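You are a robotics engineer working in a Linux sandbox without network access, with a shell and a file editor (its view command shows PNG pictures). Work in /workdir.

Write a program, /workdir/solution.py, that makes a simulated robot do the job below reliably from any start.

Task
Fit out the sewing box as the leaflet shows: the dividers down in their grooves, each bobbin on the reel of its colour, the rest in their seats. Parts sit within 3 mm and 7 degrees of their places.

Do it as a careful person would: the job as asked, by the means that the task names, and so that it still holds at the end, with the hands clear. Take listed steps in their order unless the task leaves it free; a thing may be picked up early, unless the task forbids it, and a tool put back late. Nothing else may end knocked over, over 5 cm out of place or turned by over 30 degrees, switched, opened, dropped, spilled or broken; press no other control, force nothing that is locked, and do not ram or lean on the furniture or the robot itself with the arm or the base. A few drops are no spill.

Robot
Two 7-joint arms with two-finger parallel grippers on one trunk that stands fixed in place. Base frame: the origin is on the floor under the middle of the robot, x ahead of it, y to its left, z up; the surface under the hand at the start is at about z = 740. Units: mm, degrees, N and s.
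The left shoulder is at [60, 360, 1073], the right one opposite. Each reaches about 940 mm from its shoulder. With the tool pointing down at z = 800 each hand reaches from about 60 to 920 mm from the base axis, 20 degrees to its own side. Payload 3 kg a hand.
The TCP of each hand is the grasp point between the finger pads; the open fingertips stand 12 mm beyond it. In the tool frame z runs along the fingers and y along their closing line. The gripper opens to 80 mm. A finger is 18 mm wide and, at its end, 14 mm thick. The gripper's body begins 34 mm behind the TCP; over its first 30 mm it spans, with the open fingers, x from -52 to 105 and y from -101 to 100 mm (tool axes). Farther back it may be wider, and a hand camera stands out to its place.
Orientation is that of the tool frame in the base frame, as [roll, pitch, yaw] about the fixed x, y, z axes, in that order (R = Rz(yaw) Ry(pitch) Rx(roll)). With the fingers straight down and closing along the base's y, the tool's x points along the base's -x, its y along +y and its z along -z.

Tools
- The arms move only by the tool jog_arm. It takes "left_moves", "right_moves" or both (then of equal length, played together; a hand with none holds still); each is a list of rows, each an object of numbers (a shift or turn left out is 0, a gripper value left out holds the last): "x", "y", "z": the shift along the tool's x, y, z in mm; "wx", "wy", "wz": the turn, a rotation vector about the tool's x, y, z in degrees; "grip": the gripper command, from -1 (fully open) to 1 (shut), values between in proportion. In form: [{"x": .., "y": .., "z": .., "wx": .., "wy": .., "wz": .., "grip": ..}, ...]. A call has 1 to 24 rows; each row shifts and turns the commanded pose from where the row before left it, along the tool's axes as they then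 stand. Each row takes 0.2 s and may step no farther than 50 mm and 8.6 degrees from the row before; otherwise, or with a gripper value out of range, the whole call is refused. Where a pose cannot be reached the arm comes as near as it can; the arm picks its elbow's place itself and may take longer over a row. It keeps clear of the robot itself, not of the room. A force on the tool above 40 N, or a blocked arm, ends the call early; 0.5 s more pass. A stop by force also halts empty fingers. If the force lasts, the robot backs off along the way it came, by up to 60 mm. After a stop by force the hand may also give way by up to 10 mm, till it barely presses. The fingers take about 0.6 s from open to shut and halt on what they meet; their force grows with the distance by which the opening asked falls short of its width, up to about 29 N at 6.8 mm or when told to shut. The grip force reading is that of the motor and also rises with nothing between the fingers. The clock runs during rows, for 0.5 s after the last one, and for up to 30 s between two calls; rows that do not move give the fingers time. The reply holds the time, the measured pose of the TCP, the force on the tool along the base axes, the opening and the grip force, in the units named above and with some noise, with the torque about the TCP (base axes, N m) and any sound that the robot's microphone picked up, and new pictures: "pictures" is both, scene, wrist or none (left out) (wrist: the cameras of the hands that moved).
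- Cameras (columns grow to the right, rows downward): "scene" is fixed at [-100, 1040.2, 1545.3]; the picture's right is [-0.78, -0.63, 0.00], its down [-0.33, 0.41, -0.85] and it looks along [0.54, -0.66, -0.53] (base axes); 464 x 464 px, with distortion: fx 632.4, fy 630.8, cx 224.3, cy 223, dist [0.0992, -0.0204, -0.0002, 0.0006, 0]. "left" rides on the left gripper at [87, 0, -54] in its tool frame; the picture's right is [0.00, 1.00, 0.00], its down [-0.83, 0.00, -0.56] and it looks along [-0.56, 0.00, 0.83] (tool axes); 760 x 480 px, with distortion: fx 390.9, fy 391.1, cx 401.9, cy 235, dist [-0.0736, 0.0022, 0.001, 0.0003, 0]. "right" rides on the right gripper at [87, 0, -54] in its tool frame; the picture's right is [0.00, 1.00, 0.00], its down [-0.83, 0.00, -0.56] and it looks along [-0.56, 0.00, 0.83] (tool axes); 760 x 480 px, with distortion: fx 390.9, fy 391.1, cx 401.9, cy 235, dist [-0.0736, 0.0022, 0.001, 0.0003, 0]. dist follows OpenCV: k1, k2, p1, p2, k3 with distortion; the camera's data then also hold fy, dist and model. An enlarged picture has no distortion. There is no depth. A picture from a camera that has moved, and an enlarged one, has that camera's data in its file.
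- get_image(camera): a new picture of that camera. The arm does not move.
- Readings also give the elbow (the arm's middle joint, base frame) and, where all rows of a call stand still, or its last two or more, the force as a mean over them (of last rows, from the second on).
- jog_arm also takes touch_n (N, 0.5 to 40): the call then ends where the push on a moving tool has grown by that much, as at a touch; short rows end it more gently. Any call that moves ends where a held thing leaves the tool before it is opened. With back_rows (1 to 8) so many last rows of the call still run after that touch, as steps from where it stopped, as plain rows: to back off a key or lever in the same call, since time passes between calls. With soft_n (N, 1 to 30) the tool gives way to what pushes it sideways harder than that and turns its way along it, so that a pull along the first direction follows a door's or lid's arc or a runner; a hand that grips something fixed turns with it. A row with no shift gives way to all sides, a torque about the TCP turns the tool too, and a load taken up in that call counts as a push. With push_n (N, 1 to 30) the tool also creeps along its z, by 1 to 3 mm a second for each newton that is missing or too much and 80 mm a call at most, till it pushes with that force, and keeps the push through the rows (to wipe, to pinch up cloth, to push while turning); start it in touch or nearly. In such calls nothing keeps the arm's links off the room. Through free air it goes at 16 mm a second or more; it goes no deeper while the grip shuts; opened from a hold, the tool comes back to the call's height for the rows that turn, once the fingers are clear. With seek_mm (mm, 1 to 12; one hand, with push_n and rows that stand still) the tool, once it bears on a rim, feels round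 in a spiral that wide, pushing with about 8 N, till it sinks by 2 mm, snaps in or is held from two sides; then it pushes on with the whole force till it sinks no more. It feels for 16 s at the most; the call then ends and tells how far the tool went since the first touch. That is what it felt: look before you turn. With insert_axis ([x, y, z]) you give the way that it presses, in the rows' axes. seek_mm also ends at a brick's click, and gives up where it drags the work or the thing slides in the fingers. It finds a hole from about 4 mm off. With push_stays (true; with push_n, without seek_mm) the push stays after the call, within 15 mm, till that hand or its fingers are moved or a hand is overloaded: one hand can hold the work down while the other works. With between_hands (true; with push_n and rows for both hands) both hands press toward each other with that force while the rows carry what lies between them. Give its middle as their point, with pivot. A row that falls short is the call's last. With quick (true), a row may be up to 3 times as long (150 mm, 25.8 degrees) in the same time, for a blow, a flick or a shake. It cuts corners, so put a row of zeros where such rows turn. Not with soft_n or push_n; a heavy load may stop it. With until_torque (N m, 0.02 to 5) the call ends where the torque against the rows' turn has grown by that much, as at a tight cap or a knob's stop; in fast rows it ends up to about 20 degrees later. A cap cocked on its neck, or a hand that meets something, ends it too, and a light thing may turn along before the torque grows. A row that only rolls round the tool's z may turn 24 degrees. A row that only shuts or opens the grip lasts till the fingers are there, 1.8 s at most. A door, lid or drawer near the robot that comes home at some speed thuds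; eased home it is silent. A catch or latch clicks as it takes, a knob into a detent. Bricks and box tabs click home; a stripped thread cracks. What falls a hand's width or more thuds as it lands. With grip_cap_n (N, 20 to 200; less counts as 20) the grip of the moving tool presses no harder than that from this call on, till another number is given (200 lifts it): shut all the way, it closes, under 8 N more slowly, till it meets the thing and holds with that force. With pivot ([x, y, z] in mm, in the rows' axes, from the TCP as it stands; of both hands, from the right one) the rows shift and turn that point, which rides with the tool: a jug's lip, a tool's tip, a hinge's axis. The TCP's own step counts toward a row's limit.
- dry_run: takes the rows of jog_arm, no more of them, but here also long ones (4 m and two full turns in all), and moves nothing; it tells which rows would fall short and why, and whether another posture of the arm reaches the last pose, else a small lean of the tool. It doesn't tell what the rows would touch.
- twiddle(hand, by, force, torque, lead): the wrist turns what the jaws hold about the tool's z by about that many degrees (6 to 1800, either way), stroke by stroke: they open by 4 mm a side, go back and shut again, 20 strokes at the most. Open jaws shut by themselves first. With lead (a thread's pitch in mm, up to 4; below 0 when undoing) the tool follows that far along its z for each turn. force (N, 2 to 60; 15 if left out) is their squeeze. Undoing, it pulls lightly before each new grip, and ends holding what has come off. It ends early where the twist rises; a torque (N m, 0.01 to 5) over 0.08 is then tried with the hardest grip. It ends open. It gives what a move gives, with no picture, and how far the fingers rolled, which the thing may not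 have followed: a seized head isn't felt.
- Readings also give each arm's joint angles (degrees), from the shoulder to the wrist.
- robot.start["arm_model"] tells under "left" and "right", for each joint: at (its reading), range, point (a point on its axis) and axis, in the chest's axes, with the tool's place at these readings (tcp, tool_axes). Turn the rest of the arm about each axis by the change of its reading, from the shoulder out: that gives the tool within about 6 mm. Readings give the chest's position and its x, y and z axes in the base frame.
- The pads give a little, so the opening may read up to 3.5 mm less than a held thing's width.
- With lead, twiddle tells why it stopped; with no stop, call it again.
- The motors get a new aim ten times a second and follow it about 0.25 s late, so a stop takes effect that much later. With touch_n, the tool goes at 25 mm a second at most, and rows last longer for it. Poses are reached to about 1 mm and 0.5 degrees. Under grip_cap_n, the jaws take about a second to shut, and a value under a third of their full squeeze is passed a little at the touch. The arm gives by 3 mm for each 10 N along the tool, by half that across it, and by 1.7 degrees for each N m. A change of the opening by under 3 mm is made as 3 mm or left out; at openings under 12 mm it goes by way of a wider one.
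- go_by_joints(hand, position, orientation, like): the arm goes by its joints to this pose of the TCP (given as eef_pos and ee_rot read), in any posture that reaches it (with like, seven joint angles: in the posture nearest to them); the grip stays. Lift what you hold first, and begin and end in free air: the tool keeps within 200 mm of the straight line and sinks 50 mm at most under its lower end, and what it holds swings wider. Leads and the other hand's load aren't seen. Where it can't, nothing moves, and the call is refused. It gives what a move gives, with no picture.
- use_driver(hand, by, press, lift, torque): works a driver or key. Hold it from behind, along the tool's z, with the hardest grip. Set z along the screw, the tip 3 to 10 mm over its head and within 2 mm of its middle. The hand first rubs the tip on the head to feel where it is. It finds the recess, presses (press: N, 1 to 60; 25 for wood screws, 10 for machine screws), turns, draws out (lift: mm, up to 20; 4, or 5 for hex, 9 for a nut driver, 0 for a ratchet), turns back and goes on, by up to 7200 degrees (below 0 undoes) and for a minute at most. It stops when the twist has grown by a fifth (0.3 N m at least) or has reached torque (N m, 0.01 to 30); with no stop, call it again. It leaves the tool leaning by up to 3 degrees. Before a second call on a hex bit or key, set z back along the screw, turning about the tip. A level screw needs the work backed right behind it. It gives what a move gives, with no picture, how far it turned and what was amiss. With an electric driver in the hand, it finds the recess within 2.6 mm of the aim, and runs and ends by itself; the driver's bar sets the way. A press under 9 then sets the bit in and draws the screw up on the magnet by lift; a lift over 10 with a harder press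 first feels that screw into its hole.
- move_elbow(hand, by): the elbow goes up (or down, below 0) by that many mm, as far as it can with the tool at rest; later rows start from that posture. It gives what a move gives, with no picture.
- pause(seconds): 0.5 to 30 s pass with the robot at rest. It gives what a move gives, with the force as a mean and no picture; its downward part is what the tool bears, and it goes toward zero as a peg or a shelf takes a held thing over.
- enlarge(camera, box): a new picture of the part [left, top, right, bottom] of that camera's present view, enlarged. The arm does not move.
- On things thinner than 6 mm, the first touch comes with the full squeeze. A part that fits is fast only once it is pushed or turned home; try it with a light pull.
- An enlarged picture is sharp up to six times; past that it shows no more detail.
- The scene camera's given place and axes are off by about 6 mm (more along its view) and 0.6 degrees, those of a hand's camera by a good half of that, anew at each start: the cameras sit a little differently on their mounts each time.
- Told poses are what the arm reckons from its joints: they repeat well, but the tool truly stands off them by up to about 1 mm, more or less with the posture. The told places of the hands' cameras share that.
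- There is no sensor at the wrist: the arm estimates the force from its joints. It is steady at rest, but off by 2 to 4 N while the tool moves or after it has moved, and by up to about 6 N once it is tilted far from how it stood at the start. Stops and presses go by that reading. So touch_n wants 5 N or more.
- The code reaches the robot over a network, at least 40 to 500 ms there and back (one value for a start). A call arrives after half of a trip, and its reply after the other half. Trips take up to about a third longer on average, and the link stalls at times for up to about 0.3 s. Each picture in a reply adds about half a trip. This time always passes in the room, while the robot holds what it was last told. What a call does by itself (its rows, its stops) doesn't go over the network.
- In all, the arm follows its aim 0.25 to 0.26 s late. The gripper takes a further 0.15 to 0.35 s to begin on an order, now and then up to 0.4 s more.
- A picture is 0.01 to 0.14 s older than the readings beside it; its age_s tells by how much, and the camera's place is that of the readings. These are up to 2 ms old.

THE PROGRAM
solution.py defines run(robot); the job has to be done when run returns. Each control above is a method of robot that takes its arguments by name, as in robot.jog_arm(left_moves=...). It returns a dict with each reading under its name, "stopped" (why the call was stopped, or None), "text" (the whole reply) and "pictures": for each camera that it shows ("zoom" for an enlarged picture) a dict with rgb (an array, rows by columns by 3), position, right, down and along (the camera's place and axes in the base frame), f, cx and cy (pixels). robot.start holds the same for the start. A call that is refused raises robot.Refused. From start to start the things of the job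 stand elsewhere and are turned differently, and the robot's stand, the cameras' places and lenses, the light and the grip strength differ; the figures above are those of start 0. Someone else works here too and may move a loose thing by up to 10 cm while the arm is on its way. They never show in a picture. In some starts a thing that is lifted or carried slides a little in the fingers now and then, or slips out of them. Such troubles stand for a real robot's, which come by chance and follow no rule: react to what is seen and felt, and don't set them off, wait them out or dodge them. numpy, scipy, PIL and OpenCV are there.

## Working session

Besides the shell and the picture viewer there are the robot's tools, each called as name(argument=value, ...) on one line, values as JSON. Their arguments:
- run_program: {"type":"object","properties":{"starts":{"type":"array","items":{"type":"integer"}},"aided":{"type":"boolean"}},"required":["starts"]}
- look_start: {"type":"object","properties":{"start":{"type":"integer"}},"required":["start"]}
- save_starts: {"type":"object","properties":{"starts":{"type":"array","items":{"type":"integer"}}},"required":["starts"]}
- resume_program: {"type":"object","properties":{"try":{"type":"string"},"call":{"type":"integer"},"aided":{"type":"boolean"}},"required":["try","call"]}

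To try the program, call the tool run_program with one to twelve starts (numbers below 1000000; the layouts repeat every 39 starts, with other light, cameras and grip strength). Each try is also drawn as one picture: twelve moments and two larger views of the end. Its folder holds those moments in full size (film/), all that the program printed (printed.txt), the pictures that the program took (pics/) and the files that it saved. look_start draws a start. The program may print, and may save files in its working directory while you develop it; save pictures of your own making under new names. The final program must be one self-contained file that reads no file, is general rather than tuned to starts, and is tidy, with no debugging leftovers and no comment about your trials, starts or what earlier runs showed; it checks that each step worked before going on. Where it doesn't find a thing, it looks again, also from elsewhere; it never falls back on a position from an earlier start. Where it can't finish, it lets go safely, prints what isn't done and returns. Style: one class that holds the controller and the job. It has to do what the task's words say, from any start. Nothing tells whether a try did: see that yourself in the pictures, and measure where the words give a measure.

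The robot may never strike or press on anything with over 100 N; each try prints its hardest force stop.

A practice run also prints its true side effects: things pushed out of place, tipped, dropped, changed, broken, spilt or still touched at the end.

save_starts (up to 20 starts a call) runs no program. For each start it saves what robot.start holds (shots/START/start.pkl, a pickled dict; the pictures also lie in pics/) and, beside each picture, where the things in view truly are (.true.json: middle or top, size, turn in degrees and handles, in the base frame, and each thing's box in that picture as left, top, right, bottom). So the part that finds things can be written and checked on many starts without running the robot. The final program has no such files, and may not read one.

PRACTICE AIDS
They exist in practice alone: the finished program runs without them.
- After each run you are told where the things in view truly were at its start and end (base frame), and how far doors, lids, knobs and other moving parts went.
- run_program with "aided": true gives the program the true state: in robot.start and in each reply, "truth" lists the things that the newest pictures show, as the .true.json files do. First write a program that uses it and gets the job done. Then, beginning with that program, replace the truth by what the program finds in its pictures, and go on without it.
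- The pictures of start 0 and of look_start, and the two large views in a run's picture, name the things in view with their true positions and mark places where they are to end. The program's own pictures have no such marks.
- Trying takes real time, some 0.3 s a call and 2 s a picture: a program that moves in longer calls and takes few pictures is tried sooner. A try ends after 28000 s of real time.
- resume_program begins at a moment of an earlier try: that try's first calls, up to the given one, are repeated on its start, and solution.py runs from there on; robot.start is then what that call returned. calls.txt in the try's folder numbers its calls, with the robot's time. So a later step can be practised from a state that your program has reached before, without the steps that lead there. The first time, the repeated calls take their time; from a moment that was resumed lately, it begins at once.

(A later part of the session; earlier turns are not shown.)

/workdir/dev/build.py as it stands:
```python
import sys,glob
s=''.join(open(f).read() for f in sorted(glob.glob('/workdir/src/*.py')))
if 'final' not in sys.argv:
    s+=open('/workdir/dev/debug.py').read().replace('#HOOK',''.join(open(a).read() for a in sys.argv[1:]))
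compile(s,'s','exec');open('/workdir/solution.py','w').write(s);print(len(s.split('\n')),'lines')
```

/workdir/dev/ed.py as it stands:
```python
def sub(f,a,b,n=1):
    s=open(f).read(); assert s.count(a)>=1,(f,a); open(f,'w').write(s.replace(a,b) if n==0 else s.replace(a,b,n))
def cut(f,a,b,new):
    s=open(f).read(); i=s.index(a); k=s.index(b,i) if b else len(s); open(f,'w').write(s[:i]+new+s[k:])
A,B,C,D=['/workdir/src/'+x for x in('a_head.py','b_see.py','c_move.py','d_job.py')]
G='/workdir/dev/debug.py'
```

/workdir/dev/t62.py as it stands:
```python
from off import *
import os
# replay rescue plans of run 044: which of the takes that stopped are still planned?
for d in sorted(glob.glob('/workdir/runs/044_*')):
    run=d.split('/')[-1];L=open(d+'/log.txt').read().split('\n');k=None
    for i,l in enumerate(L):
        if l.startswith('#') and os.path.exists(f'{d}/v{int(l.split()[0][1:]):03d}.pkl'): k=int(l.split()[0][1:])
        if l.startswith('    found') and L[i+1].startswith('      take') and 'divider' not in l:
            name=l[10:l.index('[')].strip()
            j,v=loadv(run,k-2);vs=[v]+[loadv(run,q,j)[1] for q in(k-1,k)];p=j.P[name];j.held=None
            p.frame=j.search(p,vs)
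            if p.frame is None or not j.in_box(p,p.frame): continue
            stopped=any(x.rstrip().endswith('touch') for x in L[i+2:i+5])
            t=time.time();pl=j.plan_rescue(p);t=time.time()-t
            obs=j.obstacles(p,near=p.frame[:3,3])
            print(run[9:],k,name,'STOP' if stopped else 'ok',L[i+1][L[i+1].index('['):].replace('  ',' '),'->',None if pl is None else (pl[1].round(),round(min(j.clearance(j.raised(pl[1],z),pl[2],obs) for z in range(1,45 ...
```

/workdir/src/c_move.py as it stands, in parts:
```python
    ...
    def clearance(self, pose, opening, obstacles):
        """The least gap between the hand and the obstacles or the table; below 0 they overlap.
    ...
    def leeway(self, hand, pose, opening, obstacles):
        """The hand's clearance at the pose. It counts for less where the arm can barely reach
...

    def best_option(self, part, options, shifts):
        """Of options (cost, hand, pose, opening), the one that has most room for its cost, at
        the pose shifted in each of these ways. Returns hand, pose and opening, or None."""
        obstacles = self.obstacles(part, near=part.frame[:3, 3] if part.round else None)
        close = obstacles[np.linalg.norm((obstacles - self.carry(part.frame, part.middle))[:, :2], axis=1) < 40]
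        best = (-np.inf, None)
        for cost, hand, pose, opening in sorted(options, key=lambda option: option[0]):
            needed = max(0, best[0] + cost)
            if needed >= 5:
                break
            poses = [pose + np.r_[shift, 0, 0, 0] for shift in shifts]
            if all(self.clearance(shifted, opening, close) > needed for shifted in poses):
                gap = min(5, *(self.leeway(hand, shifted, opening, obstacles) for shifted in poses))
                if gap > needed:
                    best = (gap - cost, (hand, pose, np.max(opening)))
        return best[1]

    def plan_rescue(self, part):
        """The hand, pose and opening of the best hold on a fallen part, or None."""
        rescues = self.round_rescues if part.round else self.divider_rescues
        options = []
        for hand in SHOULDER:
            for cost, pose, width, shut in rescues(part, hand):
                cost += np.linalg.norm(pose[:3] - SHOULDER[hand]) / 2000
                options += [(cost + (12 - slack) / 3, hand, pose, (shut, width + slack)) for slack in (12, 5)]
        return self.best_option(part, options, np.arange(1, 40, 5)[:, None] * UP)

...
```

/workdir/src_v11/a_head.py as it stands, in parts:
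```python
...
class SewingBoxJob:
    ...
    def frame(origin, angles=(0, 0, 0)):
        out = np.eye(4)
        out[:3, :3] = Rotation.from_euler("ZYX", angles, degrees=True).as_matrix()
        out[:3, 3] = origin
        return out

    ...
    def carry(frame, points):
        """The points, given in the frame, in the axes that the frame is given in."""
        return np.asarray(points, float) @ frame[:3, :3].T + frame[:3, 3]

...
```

```bash
cd /workdir; PYTHONPATH=dev python3 - <<'EOF'
from ed import *
sub(C,'needed = max(0, best[0] + cost)','needed = max(-0.5, best[0] + cost)')
EOF
cd dev; python3 t62.py | sed 's/array(//; s/np.float64//; s/  */ /g' | cut -c1-130 | grep -E "STOP|^1 |25 161|^36"
```

```text
1 275 red bobbin ok [507.66 38.29 770.33 45.02 -10. 0. ] 33 -> ([508., 39., 768., 45., -10., 0.]), (-0.2)) 1
1 358 green bobbin ok [ 455.03 121.65 770.18 -224.99 10. 0. ] 26 -> ([ 455., 122., 770., -225., 10., 0.]), (0.7)) 2
1 442 blue bobbin STOP [ 373.77 164.14 770.65 -134.96 10. 0. ] 33 -> None 4
1 476 blue bobbin ok [ 373.74 163.75 770.39 -134.89 10. 0. ] 33 -> None 3
1 648 thimble STOP [429.67 242.21 773.66 -14.66 30. 0. ] 31.8 -> ([430., 242., 774., -15., 30., 0.]), (-0.6)) 2
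1 662 thimble STOP [431.28 241.93 766.93 -4.57 20. 0. ] 32.9 -> ([434., 240., 769., -15., 30., 0.]), (-0.1)) 1
1 737 thimble STOP [431.56 242.8 766.72 -4.74 20. 0. ] 32.9 -> ([433., 241., 770., -15., 20., 0.]), (-0.1)) 1
11 366 thimble STOP [618.02 245.73 777.96 -57.77 -10. 0. ] 32.8 -> ([619., 244., 774., -58., 0., 0.]), (1.4)) 1
11 380 thimble STOP [619.35 246.13 777.42 -57.5 -10. 0. ] 32.7 -> ([619., 246., 777., -57., -10., 0.]), (-0.9)) 1
11 409 thimble STOP [622.56 250.32 776.36 -47.48 -20. 0. ] 32.8 -> ([625., 247., 774., -37., 0., 0.]), (1.4)) 1
11 423 thimble STOP [624.13 251.53 775.87 -46.96 -20. 0. ] 32.8 -> ([626., 248., 774., -37., 0., 0.]), (0.9)) 1
25 147 red bobbin STOP [571.61 319.84 770.18 7.16 -10. 0. ] 33.9 -> ([567., 319., 766., 7., 0., 0.]), (-0.1)) 1
25 161 red bobbin ok [567.27 319.29 766.5 7.15 0. 0. ] 33.8 -> ([567., 319., 766., 7., 0., 0.]), (0.0)) 1
25 321 blue bobbin STOP [ 592.38 147.66 767.95 -172.87 10. 0. ] 34.4 -> ([ 591., 147., 770., -173., 10., 0.]), (1.1)) 3
25 336 blue bobbin STOP [ 592.47 147.83 768.26 -172.87 10. 0. ] 34.4 -> ([ 591., 148., 771., -173., 10., 0.]), (1.1)) 3
36 240 red bobbin ok [410.99 238.81 770.53 -84.92 0. 0. ] 33 -> ([411., 239., 771., -85., 0., 0.]), (0.1)) 2
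36 416 blue bobbin ok [595.07 203.83 770.85 95.08 0. 0. ] 33 -> ([595., 204., 771., 95., 0., 0.]), (1.5)) 2
36 504 thimble ok [ 587.74 145.87 779.41 -144.93 0. 0. ] 32.8 -> ([ 588., 146., 779., -145., 0., 0.]), (2.1)) 1
6 513 thimble STOP [580.4 204.75 770.76 43.22 30. 0. ] 33.0 -> ([580., 205., 771., 43., 30., 0.]), (-0.4)) 1
6 529 thimble STOP [577.06 202.25 773.01 43.29 30. 0. ] 33.2 -> ([581., 206., 770., 43., 30., 0.]), (0.1)) 1
```

```bash
cd /workdir; PYTHONPATH=dev python3 - <<'EOF'
from ed import *
cut(C,'    def best_option(self','    def plan_rescue(self','''    def best_option(self, part, options, shifts):
        """Of options (cost, hand, pose, opening), the one that has most room for its cost, at
        the pose shifted in each of these ways; the first millimetres of room are worth most.
        Returns hand, pose and opening, or None."""
        def worth(gap):
            return min(3 * gap, gap + 3, 8)

        obstacles = self.obstacles(part, near=part.frame[:3, 3] if part.round else None)
        close = obstacles[np.linalg.norm((obstacles - self.carry(part.frame, part.middle))[:, :2], axis=1) < 40]
        best = (-np.inf, None)
        for cost, hand, pose, opening in sorted(options, key=lambda option: option[0]):
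            needed = max(worth(-0.4), best[0] + cost)
            if needed >= worth(np.inf):
                break
            poses = [pose + np.r_[shift, 0, 0, 0] for shift in shifts]
            if all(worth(self.clearance(shifted, opening, close)) > needed for shifted in poses):
                room = worth(min(self.leeway(hand, shifted, opening, obstacles) for shifted in poses))
                if room > needed:
                    best = (room - cost, (hand, pose, np.max(opening)))
        return best[1]

''')
EOF
cd dev; python3 t62.py | sed 's/array(//; s/np.float64//; s/  */ /g' | awk '{print}' | sed -E 's/\[ ?[0-9]+\.[0-9]+ [0-9. ]*7[0-9][0-9]\.[0-9]* /[/' | cut -c1-110
```

```text
1 275 red bobbin ok [45.02 -10. 0. ] 33 -> ([508., 38., 770., 45., -10., 0.]), (0.5)) 2
1 358 green bobbin ok [-224.99 10. 0. ] 26 -> ([ 455., 122., 770., -225., 10., 0.]), (0.7)) 2
1 442 blue bobbin STOP [-134.96 10. 0. ] 33 -> None 4
1 476 blue bobbin ok [-134.89 10. 0. ] 33 -> None 3
1 648 thimble STOP [-14.66 30. 0. ] 31.8 -> ([433., 241., 773., -15., 20., 0.]), (0.4)) 2
1 662 thimble STOP [-4.57 20. 0. ] 32.9 -> ([434., 240., 769., -15., 30., 0.]), (-0.1)) 1
1 737 thimble STOP [-4.74 20. 0. ] 32.9 -> ([433., 241., 770., -15., 20., 0.]), (-0.1)) 1
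11 180 red bobbin ok [82.27 -10. 0. ] 33 -> ([437., 332., 770., -98., 0., 0.]), (0.5)) 2
11 248 green bobbin ok [12.24 0. 0. ] 33.2 -> ([488., 345., 791., 12., 0., 0.]), (1.5)) 1
11 297 blue bobbin ok [-97.73 10. 0. ] 26 -> ([624., 308., 771., -98., 10., 0.]), (0.1)) 3
11 366 thimble STOP [-57.77 -10. 0. ] 32.8 -> ([619., 244., 774., -58., 0., 0.]), (1.4)) 1
11 380 thimble STOP [-57.5 -10. 0. ] 32.7 -> ([621., 244., 779., -57., 0., 0.]), (1.6)) 2
11 409 thimble STOP [-47.48 -20. 0. ] 32.8 -> ([625., 247., 774., -37., 0., 0.]), (1.4)) 1
11 423 thimble STOP [-46.96 -20. 0. ] 32.8 -> ([626., 248., 774., -37., 0., 0.]), (0.9)) 1
11 452 thimble ok [-196.57 0. 0. ] 32.8 -> ([ 636., 256., 779., -187., 0., 0.]), (6.2)) 1
14 211 green bobbin ok [-172.06 10. 0. ] 26 -> ([ 711., 193., 770., -172., 10., 0.]), (1.1)) 2
14 273 blue bobbin ok [-172.09 10. 0. ] 32.7 -> ([ 710., 206., 770., -172., 10., 0.]), (0.4)) 3
14 354 thimble ok [37.92 20. 0. ] 25.8 -> ([659., 93., 776., 38., 20., 0.]), (1.0)) 2
25 147 red bobbin STOP [7.16 -10. 0. ] 33.9 -> ([567., 319., 766., 7., 0., 0.]), (-0.1)) 2
25 161 red bobbin ok [7.15 0. 0. ] 33.8 -> ([567., 319., 766., 7., 0., 0.]), (0.0)) 2
25 265 green bobbin ok [-172.86 0. 0. ] 35.5 -> ([ 630., 246., 770., -173., 0., 0.]), (0.6)) 3
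25 321 blue bobbin STOP [-172.87 10. 0. ] 34.4 -> ([ 591., 147., 770., -173., 10., 0.]), (1.1)) 3
25 336 blue bobbin STOP [-172.87 10. 0. ] 34.4 -> ([ 591., 148., 771., -173., 10., 0.]), (1.1)) 3
25 366 blue bobbin ok [7.15 0. 0. ] 35.0 -> ([ 590., 150., 770., -173., 0., 0.]), (1.3)) 3
36 240 red bobbin ok [-84.92 0. 0. ] 33 -> ([411., 239., 771., -85., 0., 0.]), (0.1)) 3
36 416 blue bobbin ok [95.08 0. 0. ] 33 -> ([595., 204., 771., 95., 0., 0.]), (1.5)) 2
36 504 thimble ok [-144.93 0. 0. ] 32.8 -> ([ 588., 146., 779., -145., 0., 0.]), (2.1)) 2
6 184 red bobbin ok [774.63 139.65 805.77 -16.85 -0. 0. ] 35.0 -> ([ 775., 140., 808., -187., 20., 0.]), (7.3)
6 225 green bobbin ok [-86.85 0. 0. ] 25.2 -> ([681., 166., 775., -87., 0., 0.]), (1.1)) 2
6 403 blue bobbin ok [93.22 0. 0. ] 33.8 -> ([594., 109., 770., 93., 0., 0.]), (1.2)) 1
6 513 thimble STOP [43.22 30. 0. ] 33.0 -> ([580., 205., 771., 43., 30., 0.]), (-0.4)) 2
6 529 thimble STOP [43.29 30. 0. ] 33.2 -> ([581., 206., 770., 43., 30., 0.]), (0.1)) 2
6 561 thimble ok [-86.56 0. 0. ] 28.3 -> ([581., 194., 775., -87., 0., 0.]), (0.6)) 2
```

```bash
cd /workdir; python3 dev/build.py final; python3 dev/lint.py; awk 'length>115' src/*.py; rm -rf src_v11; cp -r src src_v11
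```

```text
1756 lines
unused methods set()
unknown self attrs set()
unused globals set()
box_edges unused {'frame', 'view'} missing set()
```

run_program(starts=[3003])

```text
start 3003: the program ran to its end; ended at 694 s after 256 calls; force stops 0; side effects: none; picture: runs/045_start3003/film.png
truly, at the start (base frame, mm): sewing box middle [471.0, 194.0, 774.0], turned -35.0 degrees; long divider middle [693.0, 483.0, 759.0], turned 4.0 degrees; short divider middle [695.0, 447.0, 759.0], turned 4.0 degrees; short divider middle [698.0, 411.0, 759.0], turned 4.0 degrees; red cotton reel middle [693.0, 174.0, 760.0], turned -11.0 degrees; red bobbin middle [832.0, -180.0, 746.0], turned 47.0 degrees; yellow cotton reel middle [364.0, -42.0, 760.0], turned 55.0 degrees; yellow bobbin middle [504.0, -216.0, 746.0], turned -144.0 degrees; green cotton reel middle [516.0, -66.0, 760.0], turned -149.0 degrees; green bobbin middle [788.0, 157.0, 746.0], turned -129.0 degrees; blue cotton reel middle [777.0, 215.0, 760.0], turned -106.0 degrees; blue bobbin middle [560.0, -138.0, 746.0], turned -90.0 degrees; purple cotton reel middle [678.0, -245.0, 760.0], turned -7.0 degrees; purple bobbin middle [673.0, 272.0, 746.0], turned 84.0 degrees; needle tube middle [742.0, 38.0, 772.0], turned 68.0 degrees; round tape measure middle [640.0, -155.0, 750.0], turned -127.0 degrees
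truly, at the end (base frame, mm): sewing box middle [471.0, 194.0, 774.0], turned -35.0 degrees; long divider middle [471.0, 194.0, 765.0], turned -35.0 degrees; short divider middle [508.0, 168.0, 765.0], turned 55.0 degrees; short divider middle [434.0, 220.0, 765.0], turned 55.0 degrees; red cotton reel middle [405.0, 290.0, 772.0], turned -16.0 degrees; red bobbin middle [405.0, 290.0, 798.0], turned -28.0 degrees; yellow cotton reel middle [439.0, 267.0, 772.0], turned -10.0 degrees; yellow bobbin middle [439.0, 266.0, 798.0], turned -99.0 degrees; green cotton reel middle [478.0, 239.0, 772.0], turned -59.0 degrees; green bobbin middle [478.0, 238.0, 798.0], turned -128.0 degrees; blue cotton reel middle [550.0, 187.0, 772.0], turned -111.0 degrees; blue bobbin middle [549.0, 188.0, 798.0], turned -65.0 degrees; purple cotton reel middle [583.0, 164.0, 772.0], turned -42.0 degrees; purple bobbin middle [583.0, 165.0, 798.0], turned 69.0 degrees; needle tube middle [511.0, 215.0, 784.0], turned 73.0 degrees; round tape measure middle [377.0, 214.0, 762.0], turned -66.0 degrees
tape measure: it slipped out of the fingers
The box is fitted out.
```

run_program(starts=[3004,3005,3006,3007,3008,3009,3010,3011,3012,3013,3014,3015])

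```text
start 3004: the program ran to its end; ended at 705 s after 254 calls; force stops 0; side effects: none; picture: runs/046_start3004/film.png
truly, at the start (base frame, mm): sewing box middle [481.0, 147.0, 774.0], turned 135.0 degrees; long divider middle [642.0, 419.0, 759.0], turned 17.0 degrees; short divider middle [653.0, 385.0, 759.0], turned 17.0 degrees; short divider middle [663.0, 350.0, 759.0], turned 17.0 degrees; red cotton reel middle [779.0, -217.0, 760.0], turned 47.0 degrees; red bobbin middle [732.0, 7.0, 746.0], turned 70.0 degrees; yellow cotton reel middle [591.0, -44.0, 760.0], turned 90.0 degrees; yellow bobbin middle [567.0, -100.0, 746.0], turned -61.0 degrees; green cotton reel middle [563.0, -277.0, 760.0], turned 117.0 degrees; green bobbin middle [347.0, -47.0, 746.0], turned 34.0 degrees; blue cotton reel middle [714.0, 205.0, 760.0], turned -114.0 degrees; blue bobbin middle [691.0, -4.0, 746.0], turned 17.0 degrees; purple cotton reel middle [625.0, -184.0, 760.0], turned -22.0 degrees; purple bobbin middle [710.0, 79.0, 746.0], turned 58.0 degrees; needle tube middle [545.0, -53.0, 772.0], turned 46.0 degrees; round tape measure middle [485.0, -226.0, 750.0], turned -85.0 degrees
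truly, at the end (base frame, mm): sewing box middle [481.0, 147.0, 774.0], turned 135.0 degrees; long divider middle [481.0, 147.0, 765.0], turned -45.0 degrees; short divider middle [513.0, 116.0, 765.0], turned -135.0 degrees; short divider middle [449.0, 179.0, 765.0], turned -135.0 degrees; red cotton reel middle [530.0, 42.0, 772.0], turned 2.0 degrees; red bobbin middle [530.0, 42.0, 798.0], turned 61.0 degrees; yellow cotton reel middle [500.0, 70.0, 772.0], turned 45.0 degrees; yellow bobbin middle [501.0, 71.0, 798.0], turned -11.0 degrees; green cotton reel middle [466.0, 105.0, 772.0], turned -123.0 degrees; green bobbin middle [467.0, 104.0, 798.0], turned 39.0 degrees; blue cotton reel middle [404.0, 166.0, 772.0], turned -129.0 degrees; blue bobbin middle [405.0, 166.0, 798.0], turned 48.0 degrees; purple cotton reel middle [375.0, 195.0, 772.0], turned 78.0 degrees; purple bobbin middle [375.0, 195.0, 798.0], turned 53.0 degrees; needle tube middle [437.0, 133.0, 784.0], turned 91.0 degrees; round tape measure middle [570.0, 112.0, 762.0], turned 85.0 degrees
green reel: it is not where it was
The box is fitted out.

start 3005: the program ran to its end; ended at 623 s after 236 calls; force stops 0; side effects: none; picture: runs/046_start3005/film.png
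truly, at the start (base frame, mm): sewing box middle [633.0, 130.0, 774.0], turned -90.0 degrees; long divider middle [615.0, 448.0, 759.0], turned 16.0 degrees; short divider middle [625.0, 413.0, 759.0], turned 16.0 degrees; short divider middle [635.0, 379.0, 759.0], turned 16.0 degrees; red cotton reel middle [386.0, -160.0, 760.0], turned 78.0 degrees; red bobbin middle [786.0, -42.0, 746.0], turned -124.0 degrees; yellow cotton reel middle [842.0, -93.0, 760.0], turned 47.0 degrees; yellow bobbin middle [671.0, -314.0, 746.0], turned 83.0 degrees; green cotton reel middle [708.0, -81.0, 760.0], turned -68.0 degrees; green bobbin middle [785.0, -260.0, 746.0], turned 161.0 degrees; blue cotton reel middle [562.0, -220.0, 760.0], turned 102.0 degrees; blue bobbin middle [890.0, -165.0, 746.0], turned 167.0 degrees; purple cotton reel middle [666.0, -250.0, 760.0], turned -72.0 degrees; purple bobbin middle [769.0, 173.0, 746.0], turned -151.0 degrees; needle tube middle [651.0, -138.0, 772.0], turned -83.0 degrees; round tape measure middle [444.0, 78.0, 750.0], turned -26.0 degrees
truly, at the end (base frame, mm): sewing box middle [633.0, 130.0, 774.0], turned -90.0 degrees; long divider middle [633.0, 130.0, 765.0], turned -90.0 degrees; short divider middle [633.0, 175.0, 765.0], turned 0.0 degrees; short divider middle [633.0, 85.0, 765.0], turned 0.0 degrees; red cotton reel middle [674.0, 239.0, 772.0], turned 63.0 degrees; red bobbin middle [674.0, 239.0, 798.0], turned -39.0 degrees; yellow cotton reel middle [674.0, 198.0, 772.0], turned 112.0 degrees; yellow bobbin middle [674.0, 198.0, 798.0], turned -58.0 degrees; green cotton reel middle [673.0, 150.0, 772.0], turned -43.0 degrees; green bobbin middle [674.0, 150.0, 798.0], turned -169.0 degrees;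 blue cotton reel middle [673.0, 62.0, 772.0], turned 157.0 degrees; blue bobbin middle [673.0, 62.0, 798.0], turned -68.0 degrees; purple cotton reel middle [673.0, 21.0, 772.0], turned -12.0 degrees; purple bobbin middle [673.0, 20.0, 798.0], turned -31.0 degrees; needle tube middle [673.0, 109.0, 784.0], turned -63.0 degrees; round tape measure middle [595.0, 217.0, 762.0], turned -26.0 degrees
The box is fitted out.

start 3006: the program ran to its end; ended at 896 s after 289 calls; force stops 0; side effects: none; picture: runs/046_start3006/film.png
truly, at the start (base frame, mm): sewing box middle [452.0, 262.0, 774.0], turned 23.0 degrees; long divider middle [527.0, 519.0, 759.0], turned -6.0 degrees; short divider middle [523.0, 483.0, 759.0], turned -6.0 degrees; short divider middle [520.0, 448.0, 759.0], turned -6.0 degrees; red cotton reel middle [705.0, 44.0, 760.0], turned 142.0 degrees; red bobbin middle [451.0, -139.0, 746.0], turned -144.0 degrees; yellow cotton reel middle [703.0, 273.0, 760.0], turned -173.0 degrees; yellow bobbin middle [407.0, 52.0, 746.0], turned 129.0 degrees; green cotton reel middle [509.0, 46.0, 760.0], turned 49.0 degrees; green bobbin middle [500.0, -90.0, 746.0], turned -9.0 degrees; blue cotton reel middle [698.0, -111.0, 760.0], turned 144.0 degrees; blue bobbin middle [353.0, 2.0, 746.0], turned 122.0 degrees; purple cotton reel middle [613.0, 68.0, 760.0], turned -130.0 degrees; purple bobbin middle [731.0, 169.0, 746.0], turned 63.0 degrees; needle tube middle [744.0, -156.0, 772.0], turned 19.0 degrees; round tape measure middle [311.0, 81.0, 750.0], turned 153.0 degrees
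truly, at the end (base frame, mm): sewing box middle [452.0, 262.0, 774.0], turned 23.0 degrees; long divider middle [452.0, 262.0, 765.0], turned 23.0 degrees; short divider middle [410.0, 245.0, 765.0], turned -67.0 degrees; short divider middle [493.0, 280.0, 765.0], turned -67.0 degrees; red cotton reel middle [336.0, 256.0, 772.0], turned 178.0 degrees; red bobbin middle [337.0, 256.0, 798.0], turned -119.0 degrees; yellow cotton reel middle [374.0, 272.0, 772.0], turned -159.0 degrees; yellow bobbin middle [374.0, 272.0, 798.0], turned 150.0 degrees; green cotton reel middle [418.0, 291.0, 772.0], turned 78.0 degrees; green bobbin middle [418.0, 291.0, 798.0], turned 36.0 degrees; blue cotton reel middle [498.0, 326.0, 772.0], turned -21.0 degrees; blue bobbin middle [499.0, 325.0, 798.0], turned 161.0 degrees; purple cotton reel middle [537.0, 342.0, 772.0], turned -95.0 degrees; purple bobbin middle [537.0, 342.0, 798.0], turned 78.0 degrees; needle tube middle [455.0, 307.0, 784.0], turned 64.0 degrees; round tape measure middle [387.0, 193.0, 762.0], turned -86.0 degrees
green reel: the fingers did not get hold of it
green bobbin: it slipped out of the fingers
pincushion: it slipped out of the fingers
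The box is fitted out.

start 3007: the program ran to its end; ended at 1075 s after 356 calls; force stops 0; side effects: none; picture: runs/046_start3007/film.png
truly, at the start (base frame, mm): sewing box middle [647.0, 210.0, 774.0], turned 4.0 degrees; long divider middle [590.0, 439.0, 759.0], turned 16.0 degrees; short divider middle [600.0, 405.0, 759.0], turned 16.0 degrees; short divider middle [610.0, 370.0, 759.0], turned 16.0 degrees; red cotton reel middle [624.0, 71.0, 760.0], turned 63.0 degrees; red bobbin middle [715.0, 38.0, 746.0], turned 110.0 degrees; yellow cotton reel middle [808.0, -153.0, 760.0], turned 20.0 degrees; yellow bobbin middle [700.0, -47.0, 746.0], turned -36.0 degrees; green cotton reel middle [415.0, -115.0, 760.0], turned 44.0 degrees; green bobbin middle [747.0, -60.0, 746.0], turned -62.0 degrees; blue cotton reel middle [789.0, 10.0, 760.0], turned 28.0 degrees; blue bobbin middle [666.0, 0.0, 746.0], turned -51.0 degrees; purple cotton reel middle [773.0, 80.0, 760.0], turned 67.0 degrees; purple bobbin middle [652.0, -354.0, 746.0], turned 139.0 degrees; needle tube middle [673.0, -98.0, 772.0], turned 14.0 degrees; round tape measure middle [549.0, -152.0, 750.0], turned -129.0 degrees
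truly, at the end (base frame, mm): sewing box middle [647.0, 210.0, 774.0], turned 4.0 degrees; long divider middle [647.0, 210.0, 765.0], turned 4.0 degrees; short divider middle [602.0, 208.0, 765.0], turned -86.0 degrees; short divider middle [692.0, 213.0, 765.0], turned -86.0 degrees; red cotton reel middle [535.0, 243.0, 772.0], turned 78.0 degrees; red bobbin middle [536.0, 243.0, 798.0], turned 126.0 degrees; yellow cotton reel middle [577.0, 246.0, 772.0], turned 31.0 degrees; yellow bobbin middle [577.0, 246.0, 798.0], turned -10.0 degrees; green cotton reel middle [625.0, 249.0, 772.0], turned 89.0 degrees; green bobbin middle [625.0, 249.0, 798.0], turned 88.0 degrees; blue cotton reel middle [713.0, 254.0, 772.0], turned -159.0 degrees; blue bobbin middle [712.0, 255.0, 798.0], turned -36.0 degrees; purple cotton reel middle [754.0, 257.0, 772.0], turned 77.0 degrees; purple bobbin middle [754.0, 256.0, 798.0], turned -172.0 degrees; needle tube middle [665.0, 251.0, 784.0], turned 40.0 degrees; round tape measure middle [562.0, 167.0, 762.0], turned -99.0 degrees
thimble: it slipped out of the fingers
The box is fitted out.

start 3008: the program ran to its end; ended at 689 s after 239 calls; force stops 0; side effects: none; picture: runs/046_start3008/film.png
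truly, at the start (base frame, mm): sewing box middle [504.0, 205.0, 774.0], turned -86.0 degrees; long divider middle [678.0, 480.0, 759.0], turned -13.0 degrees; short divider middle [670.0, 445.0, 759.0], turned -13.0 degrees; short divider middle [662.0, 410.0, 759.0], turned -13.0 degrees; red cotton reel middle [611.0, -71.0, 760.0], turned 34.0 degrees; red bobbin middle [584.0, -217.0, 746.0], turned -93.0 degrees; yellow cotton reel middle [795.0, -36.0, 760.0], turned -155.0 degrees; yellow bobbin middle [784.0, 254.0, 746.0], turned 43.0 degrees; green cotton reel middle [454.0, -9.0, 760.0], turned 54.0 degrees; green bobbin middle [646.0, -9.0, 746.0], turned 40.0 degrees; blue cotton reel middle [546.0, -8.0, 760.0], turned 123.0 degrees; blue bobbin middle [892.0, -96.0, 746.0], turned -158.0 degrees; purple cotton reel middle [819.0, 26.0, 760.0], turned 1.0 degrees; purple bobbin middle [790.0, -185.0, 746.0], turned 119.0 degrees; needle tube middle [704.0, -176.0, 772.0], turned 4.0 degrees; round tape measure middle [868.0, -204.0, 750.0], turned -17.0 degrees
truly, at the end (base frame, mm): sewing box middle [504.0, 205.0, 774.0], turned -85.0 degrees; long divider middle [503.0, 205.0, 765.0], turned -85.0 degrees; short divider middle [500.0, 250.0, 765.0], turned 5.0 degrees; short divider middle [507.0, 160.0, 765.0], turned 5.0 degrees; red cotton reel middle [535.0, 317.0, 772.0], turned -1.0 degrees; red bobbin middle [535.0, 318.0, 798.0], turned -53.0 degrees; yellow cotton reel middle [538.0, 277.0, 772.0], turned -75.0 degrees; yellow bobbin middle [538.0, 276.0, 798.0], turned 53.0 degrees; green cotton reel middle [541.0, 228.0, 772.0], turned 85.0 degrees; green bobbin middle [542.0, 229.0, 798.0], turned 56.0 degrees; blue cotton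 reel middle [549.0, 141.0, 772.0], turned 168.0 degrees; blue bobbin middle [549.0, 141.0, 798.0], turned 22.0 degrees; purple cotton reel middle [552.0, 99.0, 772.0], turned 116.0 degrees; purple bobbin middle [551.0, 99.0, 798.0], turned 140.0 degrees; needle tube middle [545.0, 187.0, 784.0], turned 39.0 degrees; round tape measure middle [457.0, 289.0, 762.0], turned -22.0 degrees
The box is fitted out.

start 3009: the program ran to its end; ended at 805 s after 280 calls; force stops 0; side effects: none; picture: runs/046_start3009/film.png
truly, at the start (base frame, mm): sewing box middle [683.0, 180.0, 774.0], turned -177.0 degrees; long divider middle [623.0, 439.0, 759.0], turned -23.0 degrees; short divider middle [609.0, 405.0, 759.0], turned -23.0 degrees; short divider middle [595.0, 372.0, 759.0], turned -23.0 degrees; red cotton reel middle [473.0, 110.0, 760.0], turned 59.0 degrees; red bobbin middle [808.0, -195.0, 746.0], turned -179.0 degrees; yellow cotton reel middle [863.0, 122.0, 760.0], turned -122.0 degrees; yellow bobbin middle [592.0, -82.0, 746.0], turned 50.0 degrees; green cotton reel middle [812.0, -279.0, 760.0], turned -161.0 degrees; green bobbin middle [642.0, -69.0, 746.0], turned 116.0 degrees; blue cotton reel middle [906.0, -163.0, 760.0], turned -55.0 degrees; blue bobbin middle [793.0, -72.0, 746.0], turned 167.0 degrees; purple cotton reel middle [491.0, -249.0, 760.0], turned -129.0 degrees; purple bobbin middle [737.0, -6.0, 746.0], turned 127.0 degrees; needle tube middle [736.0, -236.0, 772.0], turned 39.0 degrees; round tape measure middle [454.0, -183.0, 750.0], turned -111.0 degrees
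truly, at the end (base frame, mm): sewing box middle [684.0, 180.0, 774.0], turned -177.0 degrees; long divider middle [684.0, 180.0, 765.0], turned 3.0 degrees; short divider middle [729.0, 183.0, 765.0], turned -87.0 degrees; short divider middle [639.0, 178.0, 765.0], turned -87.0 degrees; red cotton reel middle [795.0, 146.0, 772.0], turned 74.0 degrees; red bobbin middle [796.0, 146.0, 798.0], turned -169.0 degrees; yellow cotton reel middle [755.0, 144.0, 772.0], turned -102.0 degrees; yellow bobbin middle [755.0, 143.0, 798.0], turned 63.0 degrees; green cotton reel middle [707.0, 142.0, 772.0], turned 74.0 degrees; green bobbin middle [707.0, 141.0, 798.0], turned 131.0 degrees; blue cotton reel middle [619.0, 136.0, 772.0], turned -64.0 degrees; blue bobbin middle [619.0, 137.0, 798.0], turned 72.0 degrees; purple cotton reel middle [578.0, 134.0, 772.0], turned -125.0 degrees; purple bobbin middle [578.0, 134.0, 798.0], turned 117.0 degrees; needle tube middle [666.0, 139.0, 784.0], turned 64.0 degrees; round tape measure middle [770.0, 224.0, 762.0], turned 179.0 degrees
green bobbin: it slipped out of the fingers
The box is fitted out.

start 3010: the program ran to its end; ended at 758 s after 241 calls; force stops 0; side effects: none; picture: runs/046_start3010/film.png
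truly, at the start (base frame, mm): sewing box middle [493.0, 118.0, 774.0], turned 174.0 degrees; long divider middle [563.0, 504.0, 759.0], turned 6.0 degrees; short divider middle [567.0, 468.0, 759.0], turned 6.0 degrees; short divider middle [571.0, 433.0, 759.0], turned 6.0 degrees; red cotton reel middle [774.0, -48.0, 760.0], turned -98.0 degrees; red bobbin middle [477.0, -62.0, 746.0], turned -111.0 degrees; yellow cotton reel middle [590.0, -169.0, 760.0], turned -171.0 degrees; yellow bobbin middle [693.0, 232.0, 746.0], turned 125.0 degrees; green cotton reel middle [504.0, 263.0, 760.0], turned 54.0 degrees; green bobbin middle [654.0, 330.0, 746.0], turned -167.0 degrees; blue cotton reel middle [735.0, -118.0, 760.0], turned -158.0 degrees; blue bobbin middle [730.0, 33.0, 746.0], turned 156.0 degrees; purple cotton reel middle [682.0, 183.0, 760.0], turned -129.0 degrees; purple bobbin middle [525.0, -98.0, 746.0], turned -130.0 degrees; needle tube middle [757.0, 98.0, 772.0], turned -141.0 degrees; round tape measure middle [592.0, -39.0, 750.0], turned 115.0 degrees
truly, at the end (base frame, mm): sewing box middle [493.0, 118.0, 774.0], turned 174.0 degrees; long divider middle [493.0, 118.0, 765.0], turned -6.0 degrees; short divider middle [448.0, 123.0, 765.0], turned -96.0 degrees; short divider middle [538.0, 114.0, 765.0], turned -96.0 degrees; red cotton reel middle [598.0, 68.0, 772.0], turned -113.0 degrees; red bobbin middle [598.0, 67.0, 798.0], turned -106.0 degrees; yellow cotton reel middle [557.0, 72.0, 772.0], turned 174.0 degrees; yellow bobbin middle [558.0, 71.0, 798.0], turned 110.0 degrees; green cotton reel middle [509.0, 75.0, 772.0], turned 44.0 degrees; green bobbin middle [510.0, 76.0, 798.0], turned 168.0 degrees; blue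 cotton reel middle [421.0, 85.0, 772.0], turned -178.0 degrees; blue bobbin middle [422.0, 85.0, 798.0], turned -174.0 degrees; purple cotton reel middle [381.0, 89.0, 772.0], turned -135.0 degrees; purple bobbin middle [381.0, 90.0, 798.0], turned -100.0 degrees; needle tube middle [469.0, 80.0, 784.0], turned -161.0 degrees; round tape measure middle [584.0, 148.0, 762.0], turned -65.0 degrees
The box is fitted out.

start 3011: the program ran to its end; ended at 723 s after 252 calls; force stops 0; side effects: none; picture: runs/046_start3011/film.png
truly, at the start (base frame, mm): sewing box middle [654.0, 260.0, 774.0], turned 174.0 degrees; long divider middle [705.0, 494.0, 759.0], turned 28.0 degrees; short divider middle [722.0, 462.0, 759.0], turned 28.0 degrees; short divider middle [739.0, 430.0, 759.0], turned 28.0 degrees; red cotton reel middle [474.0, 150.0, 760.0], turned -171.0 degrees; red bobbin middle [672.0, 31.0, 746.0], turned 7.0 degrees; yellow cotton reel middle [914.0, -152.0, 760.0], turned -149.0 degrees; yellow bobbin middle [602.0, 101.0, 746.0], turned -80.0 degrees; green cotton reel middle [617.0, 25.0, 760.0], turned -37.0 degrees; green bobbin middle [629.0, -32.0, 746.0], turned -41.0 degrees; blue cotton reel middle [788.0, -88.0, 760.0], turned -121.0 degrees; blue bobbin middle [475.0, 52.0, 746.0], turned -147.0 degrees; purple cotton reel middle [455.0, -91.0, 760.0], turned 107.0 degrees; purple bobbin middle [567.0, -19.0, 746.0], turned 141.0 degrees; needle tube middle [789.0, -2.0, 772.0], turned 48.0 degrees; round tape measure middle [780.0, 112.0, 750.0], turned 107.0 degrees
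truly, at the end (base frame, mm): sewing box middle [655.0, 260.0, 774.0], turned 174.0 degrees; long divider middle [655.0, 260.0, 765.0], turned -6.0 degrees; short divider middle [700.0, 256.0, 765.0], turned -96.0 degrees; short divider middle [609.0, 264.0, 765.0], turned -96.0 degrees; red cotton reel middle [759.0, 209.0, 772.0], turned -166.0 degrees; red bobbin middle [758.0, 209.0, 798.0], turned 23.0 degrees; yellow cotton reel middle [718.0, 213.0, 772.0], turned -150.0 degrees; yellow bobbin middle [719.0, 213.0, 798.0], turned -68.0 degrees; green cotton reel middle [670.0, 218.0, 772.0], turned -13.0 degrees; green bobbin middle [671.0, 218.0, 798.0], turned -16.0 degrees; blue cotton reel middle [584.0, 227.0, 772.0], turned -137.0 degrees; blue bobbin middle [584.0, 227.0, 798.0], turned -127.0 degrees; purple cotton reel middle [542.0, 232.0, 772.0], turned 82.0 degrees; purple bobbin middle [542.0, 232.0, 798.0], turned 156.0 degrees; needle tube middle [630.0, 222.0, 784.0], turned 38.0 degrees; round tape measure middle [746.0, 289.0, 762.0], turned 7.0 degrees
The box is fitted out.

start 3012: the program ran to its end; ended at 772 s after 278 calls; force stops 0; side effects: none; picture: runs/046_start3012/film.png
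truly, at the start (base frame, mm): sewing box middle [674.0, 134.0, 774.0], turned -91.0 degrees; long divider middle [722.0, 438.0, 759.0], turned -30.0 degrees; short divider middle [704.0, 406.0, 759.0], turned -30.0 degrees; short divider middle [686.0, 375.0, 759.0], turned -30.0 degrees; red cotton reel middle [864.0, -223.0, 760.0], turned 93.0 degrees; red bobbin middle [495.0, 120.0, 746.0], turned -142.0 degrees; yellow cotton reel middle [744.0, -114.0, 760.0], turned 111.0 degrees; yellow bobbin middle [448.0, 70.0, 746.0], turned -130.0 degrees; green cotton reel middle [819.0, -94.0, 760.0], turned 13.0 degrees; green bobbin middle [507.0, 22.0, 746.0], turned 93.0 degrees; blue cotton reel middle [585.0, -43.0, 760.0], turned 152.0 degrees; blue bobbin middle [747.0, -341.0, 746.0], turned -169.0 degrees; purple cotton reel middle [831.0, 141.0, 760.0], turned 96.0 degrees; purple bobbin middle [710.0, -238.0, 746.0], turned 101.0 degrees; needle tube middle [770.0, -196.0, 772.0], turned 152.0 degrees; round tape measure middle [678.0, -181.0, 750.0], turned -154.0 degrees
truly, at the end (base frame, mm): sewing box middle [674.0, 134.0, 774.0], turned -91.0 degrees; long divider middle [674.0, 134.0, 765.0], turned -91.0 degrees; short divider middle [675.0, 179.0, 765.0], turned -1.0 degrees; short divider middle [672.0, 89.0, 765.0], turned -1.0 degrees; red cotton reel middle [717.0, 241.0, 772.0], turned 67.0 degrees; red bobbin middle [716.0, 242.0, 798.0], turned -122.0 degrees; yellow cotton reel middle [716.0, 201.0, 772.0], turned 71.0 degrees; yellow bobbin middle [716.0, 201.0, 798.0], turned -100.0 degrees; green cotton reel middle [715.0, 153.0, 772.0], turned -17.0 degrees; green bobbin middle [714.0, 153.0, 798.0], turned 118.0 degrees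; blue cotton reel middle [712.0, 66.0, 772.0], turned -162.0 degrees; blue bobbin middle [713.0, 65.0, 798.0], turned -133.0 degrees; purple cotton reel middle [712.0, 24.0, 772.0], turned 175.0 degrees; purple bobbin middle [712.0, 25.0, 798.0], turned 131.0 degrees; needle tube middle [714.0, 113.0, 784.0], turned -8.0 degrees; round tape measure middle [638.0, 223.0, 762.0], turned 47.0 degrees
The box is fitted out.

start 3013: the program ran to its end; ended at 669 s after 259 calls; force stops 0; side effects: none; picture: runs/046_start3013/film.png
truly, at the start (base frame, mm): sewing box middle [608.0, 178.0, 774.0], turned -92.0 degrees; long divider middle [619.0, 450.0, 759.0], turned -14.0 degrees; short divider middle [610.0, 415.0, 759.0], turned -14.0 degrees; short divider middle [601.0, 380.0, 759.0], turned -14.0 degrees; red cotton reel middle [564.0, -5.0, 760.0], turned 34.0 degrees; red bobbin middle [715.0, -67.0, 746.0], turned 53.0 degrees; yellow cotton reel middle [671.0, -282.0, 760.0], turned -13.0 degrees; yellow bobbin middle [787.0, 42.0, 746.0], turned 145.0 degrees; green cotton reel middle [583.0, -232.0, 760.0], turned 96.0 degrees; green bobbin middle [734.0, 95.0, 746.0], turned 95.0 degrees; blue cotton reel middle [458.0, 209.0, 760.0], turned 108.0 degrees; blue bobbin middle [776.0, 235.0, 746.0], turned 14.0 degrees; purple cotton reel middle [527.0, -68.0, 760.0], turned 133.0 degrees; purple bobbin middle [796.0, -237.0, 746.0], turned 68.0 degrees; needle tube middle [659.0, -5.0, 772.0], turned 111.0 degrees; round tape measure middle [856.0, -178.0, 750.0], turned 53.0 degrees
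truly, at the end (base frame, mm): sewing box middle [608.0, 178.0, 774.0], turned -92.0 degrees; long divider middle [607.0, 178.0, 765.0], turned -92.0 degrees; short divider middle [609.0, 223.0, 765.0], turned -2.0 degrees; short divider middle [606.0, 133.0, 765.0], turned -2.0 degrees; red cotton reel middle [652.0, 285.0, 772.0], turned -21.0 degrees; red bobbin middle [651.0, 285.0, 798.0], turned 69.0 degrees; yellow cotton reel middle [651.0, 244.0, 772.0], turned -43.0 degrees; yellow bobbin middle [650.0, 245.0, 798.0], turned -86.0 degrees; green cotton reel middle [649.0, 196.0, 772.0], turned -44.0 degrees; green bobbin middle [649.0, 196.0, 798.0], turned 109.0 degrees; blue cotton reel middle [646.0, 108.0, 772.0], turned 53.0 degrees; blue bobbin middle [646.0, 108.0, 798.0], turned -6.0 degrees; purple cotton reel middle [644.0, 68.0, 772.0], turned 178.0 degrees; purple bobbin middle [644.0, 68.0, 798.0], turned 98.0 degrees; needle tube middle [647.0, 156.0, 784.0], turned 126.0 degrees; round tape measure middle [572.0, 268.0, 762.0], turned 83.0 degrees
The box is fitted out.

start 3014: the program ran to its end; ended at 671 s after 253 calls; force stops 0; side effects: none; picture: runs/046_start3014/film.png
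truly, at the start (base frame, mm): sewing box middle [522.0, 308.0, 774.0], turned -8.0 degrees; long divider middle [575.0, 526.0, 759.0], turned -8.0 degrees; short divider middle [570.0, 490.0, 759.0], turned -8.0 degrees; short divider middle [565.0, 455.0, 759.0], turned -8.0 degrees; red cotton reel middle [699.0, 89.0, 760.0], turned -174.0 degrees; red bobbin middle [535.0, 51.0, 746.0], turned 3.0 degrees; yellow cotton reel middle [765.0, -148.0, 760.0], turned 41.0 degrees; yellow bobbin middle [695.0, -184.0, 746.0], turned -78.0 degrees; green cotton reel middle [538.0, 6.0, 760.0], turned -146.0 degrees; green bobbin middle [684.0, 171.0, 746.0], turned 24.0 degrees; blue cotton reel middle [631.0, -57.0, 760.0], turned 133.0 degrees; blue bobbin middle [527.0, 107.0, 746.0], turned 145.0 degrees; purple cotton reel middle [474.0, -4.0, 760.0], turned 73.0 degrees; purple bobbin middle [753.0, 26.0, 746.0], turned -135.0 degrees; needle tube middle [755.0, 88.0, 772.0], turned 8.0 degrees; round tape measure middle [602.0, 51.0, 750.0], turned -127.0 degrees
truly, at the end (base frame, mm): sewing box middle [522.0, 308.0, 774.0], turned -8.0 degrees; long divider middle [522.0, 308.0, 765.0], turned -8.0 degrees; short divider middle [477.0, 315.0, 765.0], turned 82.0 degrees; short divider middle [567.0, 302.0, 765.0], turned 82.0 degrees; red cotton reel middle [420.0, 364.0, 772.0], turned -144.0 degrees; red bobbin middle [420.0, 363.0, 798.0], turned 43.0 degrees; yellow cotton reel middle [461.0, 358.0, 772.0], turned 66.0 degrees; yellow bobbin middle [460.0, 357.0, 798.0], turned 107.0 degrees; green cotton reel middle [508.0, 351.0, 772.0], turned -111.0 degrees; green bobbin middle [508.0, 351.0, 798.0], turned 39.0 degrees; blue cotton reel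 middle [596.0, 339.0, 772.0], turned 167.0 degrees; blue bobbin middle [595.0, 338.0, 798.0], turned 170.0 degrees; purple cotton reel middle [636.0, 333.0, 772.0], turned 108.0 degrees; purple bobbin middle [635.0, 333.0, 798.0], turned 169.0 degrees; needle tube middle [548.0, 345.0, 784.0], turned 23.0 degrees; round tape measure middle [429.0, 282.0, 762.0], turned -56.0 degrees
The box is fitted out.

start 3015: the program ran to its end; ended at 627 s after 233 calls; force stops 0; side effects: none; picture: runs/046_start3015/film.png
truly, at the start (base frame, mm): sewing box middle [492.0, 216.0, 774.0], turned 176.0 degrees; long divider middle [564.0, 448.0, 759.0], turned 2.0 degrees; short divider middle [566.0, 412.0, 759.0], turned 2.0 degrees; short divider middle [567.0, 376.0, 759.0], turned 2.0 degrees; red cotton reel middle [819.0, -112.0, 760.0], turned -143.0 degrees; red bobbin middle [608.0, -318.0, 746.0], turned 120.0 degrees; yellow cotton reel middle [527.0, -131.0, 760.0], turned -175.0 degrees; yellow bobbin middle [887.0, -142.0, 746.0], turned 148.0 degrees; green cotton reel middle [600.0, -145.0, 760.0], turned -109.0 degrees; green bobbin middle [709.0, 198.0, 746.0], turned -100.0 degrees; blue cotton reel middle [660.0, -165.0, 760.0], turned -143.0 degrees; blue bobbin middle [718.0, -21.0, 746.0], turned 109.0 degrees; purple cotton reel middle [470.0, -36.0, 760.0], turned 115.0 degrees; purple bobbin middle [654.0, -226.0, 746.0], turned -159.0 degrees; needle tube middle [613.0, 66.0, 772.0], turned 149.0 degrees; round tape measure middle [411.0, -193.0, 750.0], turned -80.0 degrees
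truly, at the end (base frame, mm): sewing box middle [492.0, 215.0, 774.0], turned 176.0 degrees; long divider middle [492.0, 215.0, 765.0], turned -4.0 degrees; short divider middle [537.0, 212.0, 765.0], turned -94.0 degrees; short divider middle [448.0, 219.0, 765.0], turned -94.0 degrees; red cotton reel middle [598.0, 167.0, 772.0], turned 36.0 degrees; red bobbin middle [599.0, 168.0, 798.0], turned 160.0 degrees; yellow cotton reel middle [557.0, 170.0, 772.0], turned 171.0 degrees; yellow bobbin middle [558.0, 171.0, 798.0], turned -85.0 degrees; green cotton reel middle [510.0, 174.0, 772.0], turned -120.0 degrees; green bobbin middle [510.0, 174.0, 798.0], turned -109.0 degrees; blue cotton reel middle [422.0, 180.0, 772.0], turned -148.0 degrees; blue bobbin middle [422.0, 180.0, 798.0], turned 169.0 degrees; purple cotton reel middle [381.0, 183.0, 772.0], turned 95.0 degrees; purple bobbin middle [381.0, 183.0, 798.0], turned -119.0 degrees; needle tube middle [469.0, 177.0, 784.0], turned 149.0 degrees; round tape measure middle [582.0, 247.0, 762.0], turned -160.0 degrees
The box is fitted out.
```

```bash
cd /workdir; cat dev/lastviews.py; python3 dev/lastviews.py 046
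```

```text
import sys,glob,cv2,numpy as np,os
# last pictures of each run of a batch, cropped round the middle
pre=sys.argv[1]; k=int(sys.argv[2]) if len(sys.argv)>2 else 2
ims=[]
for d in sorted(glob.glob(f'/workdir/runs/{pre}_*'),key=lambda s:int(s.split('start')[1])):
    f=sorted(glob.glob(d+'/pics/*.png'))
    im=cv2.imread(f[-k]); im=im[70:400,170:630].copy()
    cv2.putText(im,d.split('start')[1],(5,20),0,0.7,(0,255,255),2); ims.append(im)
while len(ims)%3: ims.append(np.zeros_like(ims[0]))
cv2.imwrite('/workdir/pics/a.png',np.vstack([np.hstack(ims[i:i+3]) for i in range(0,len(ims),3)]))
```

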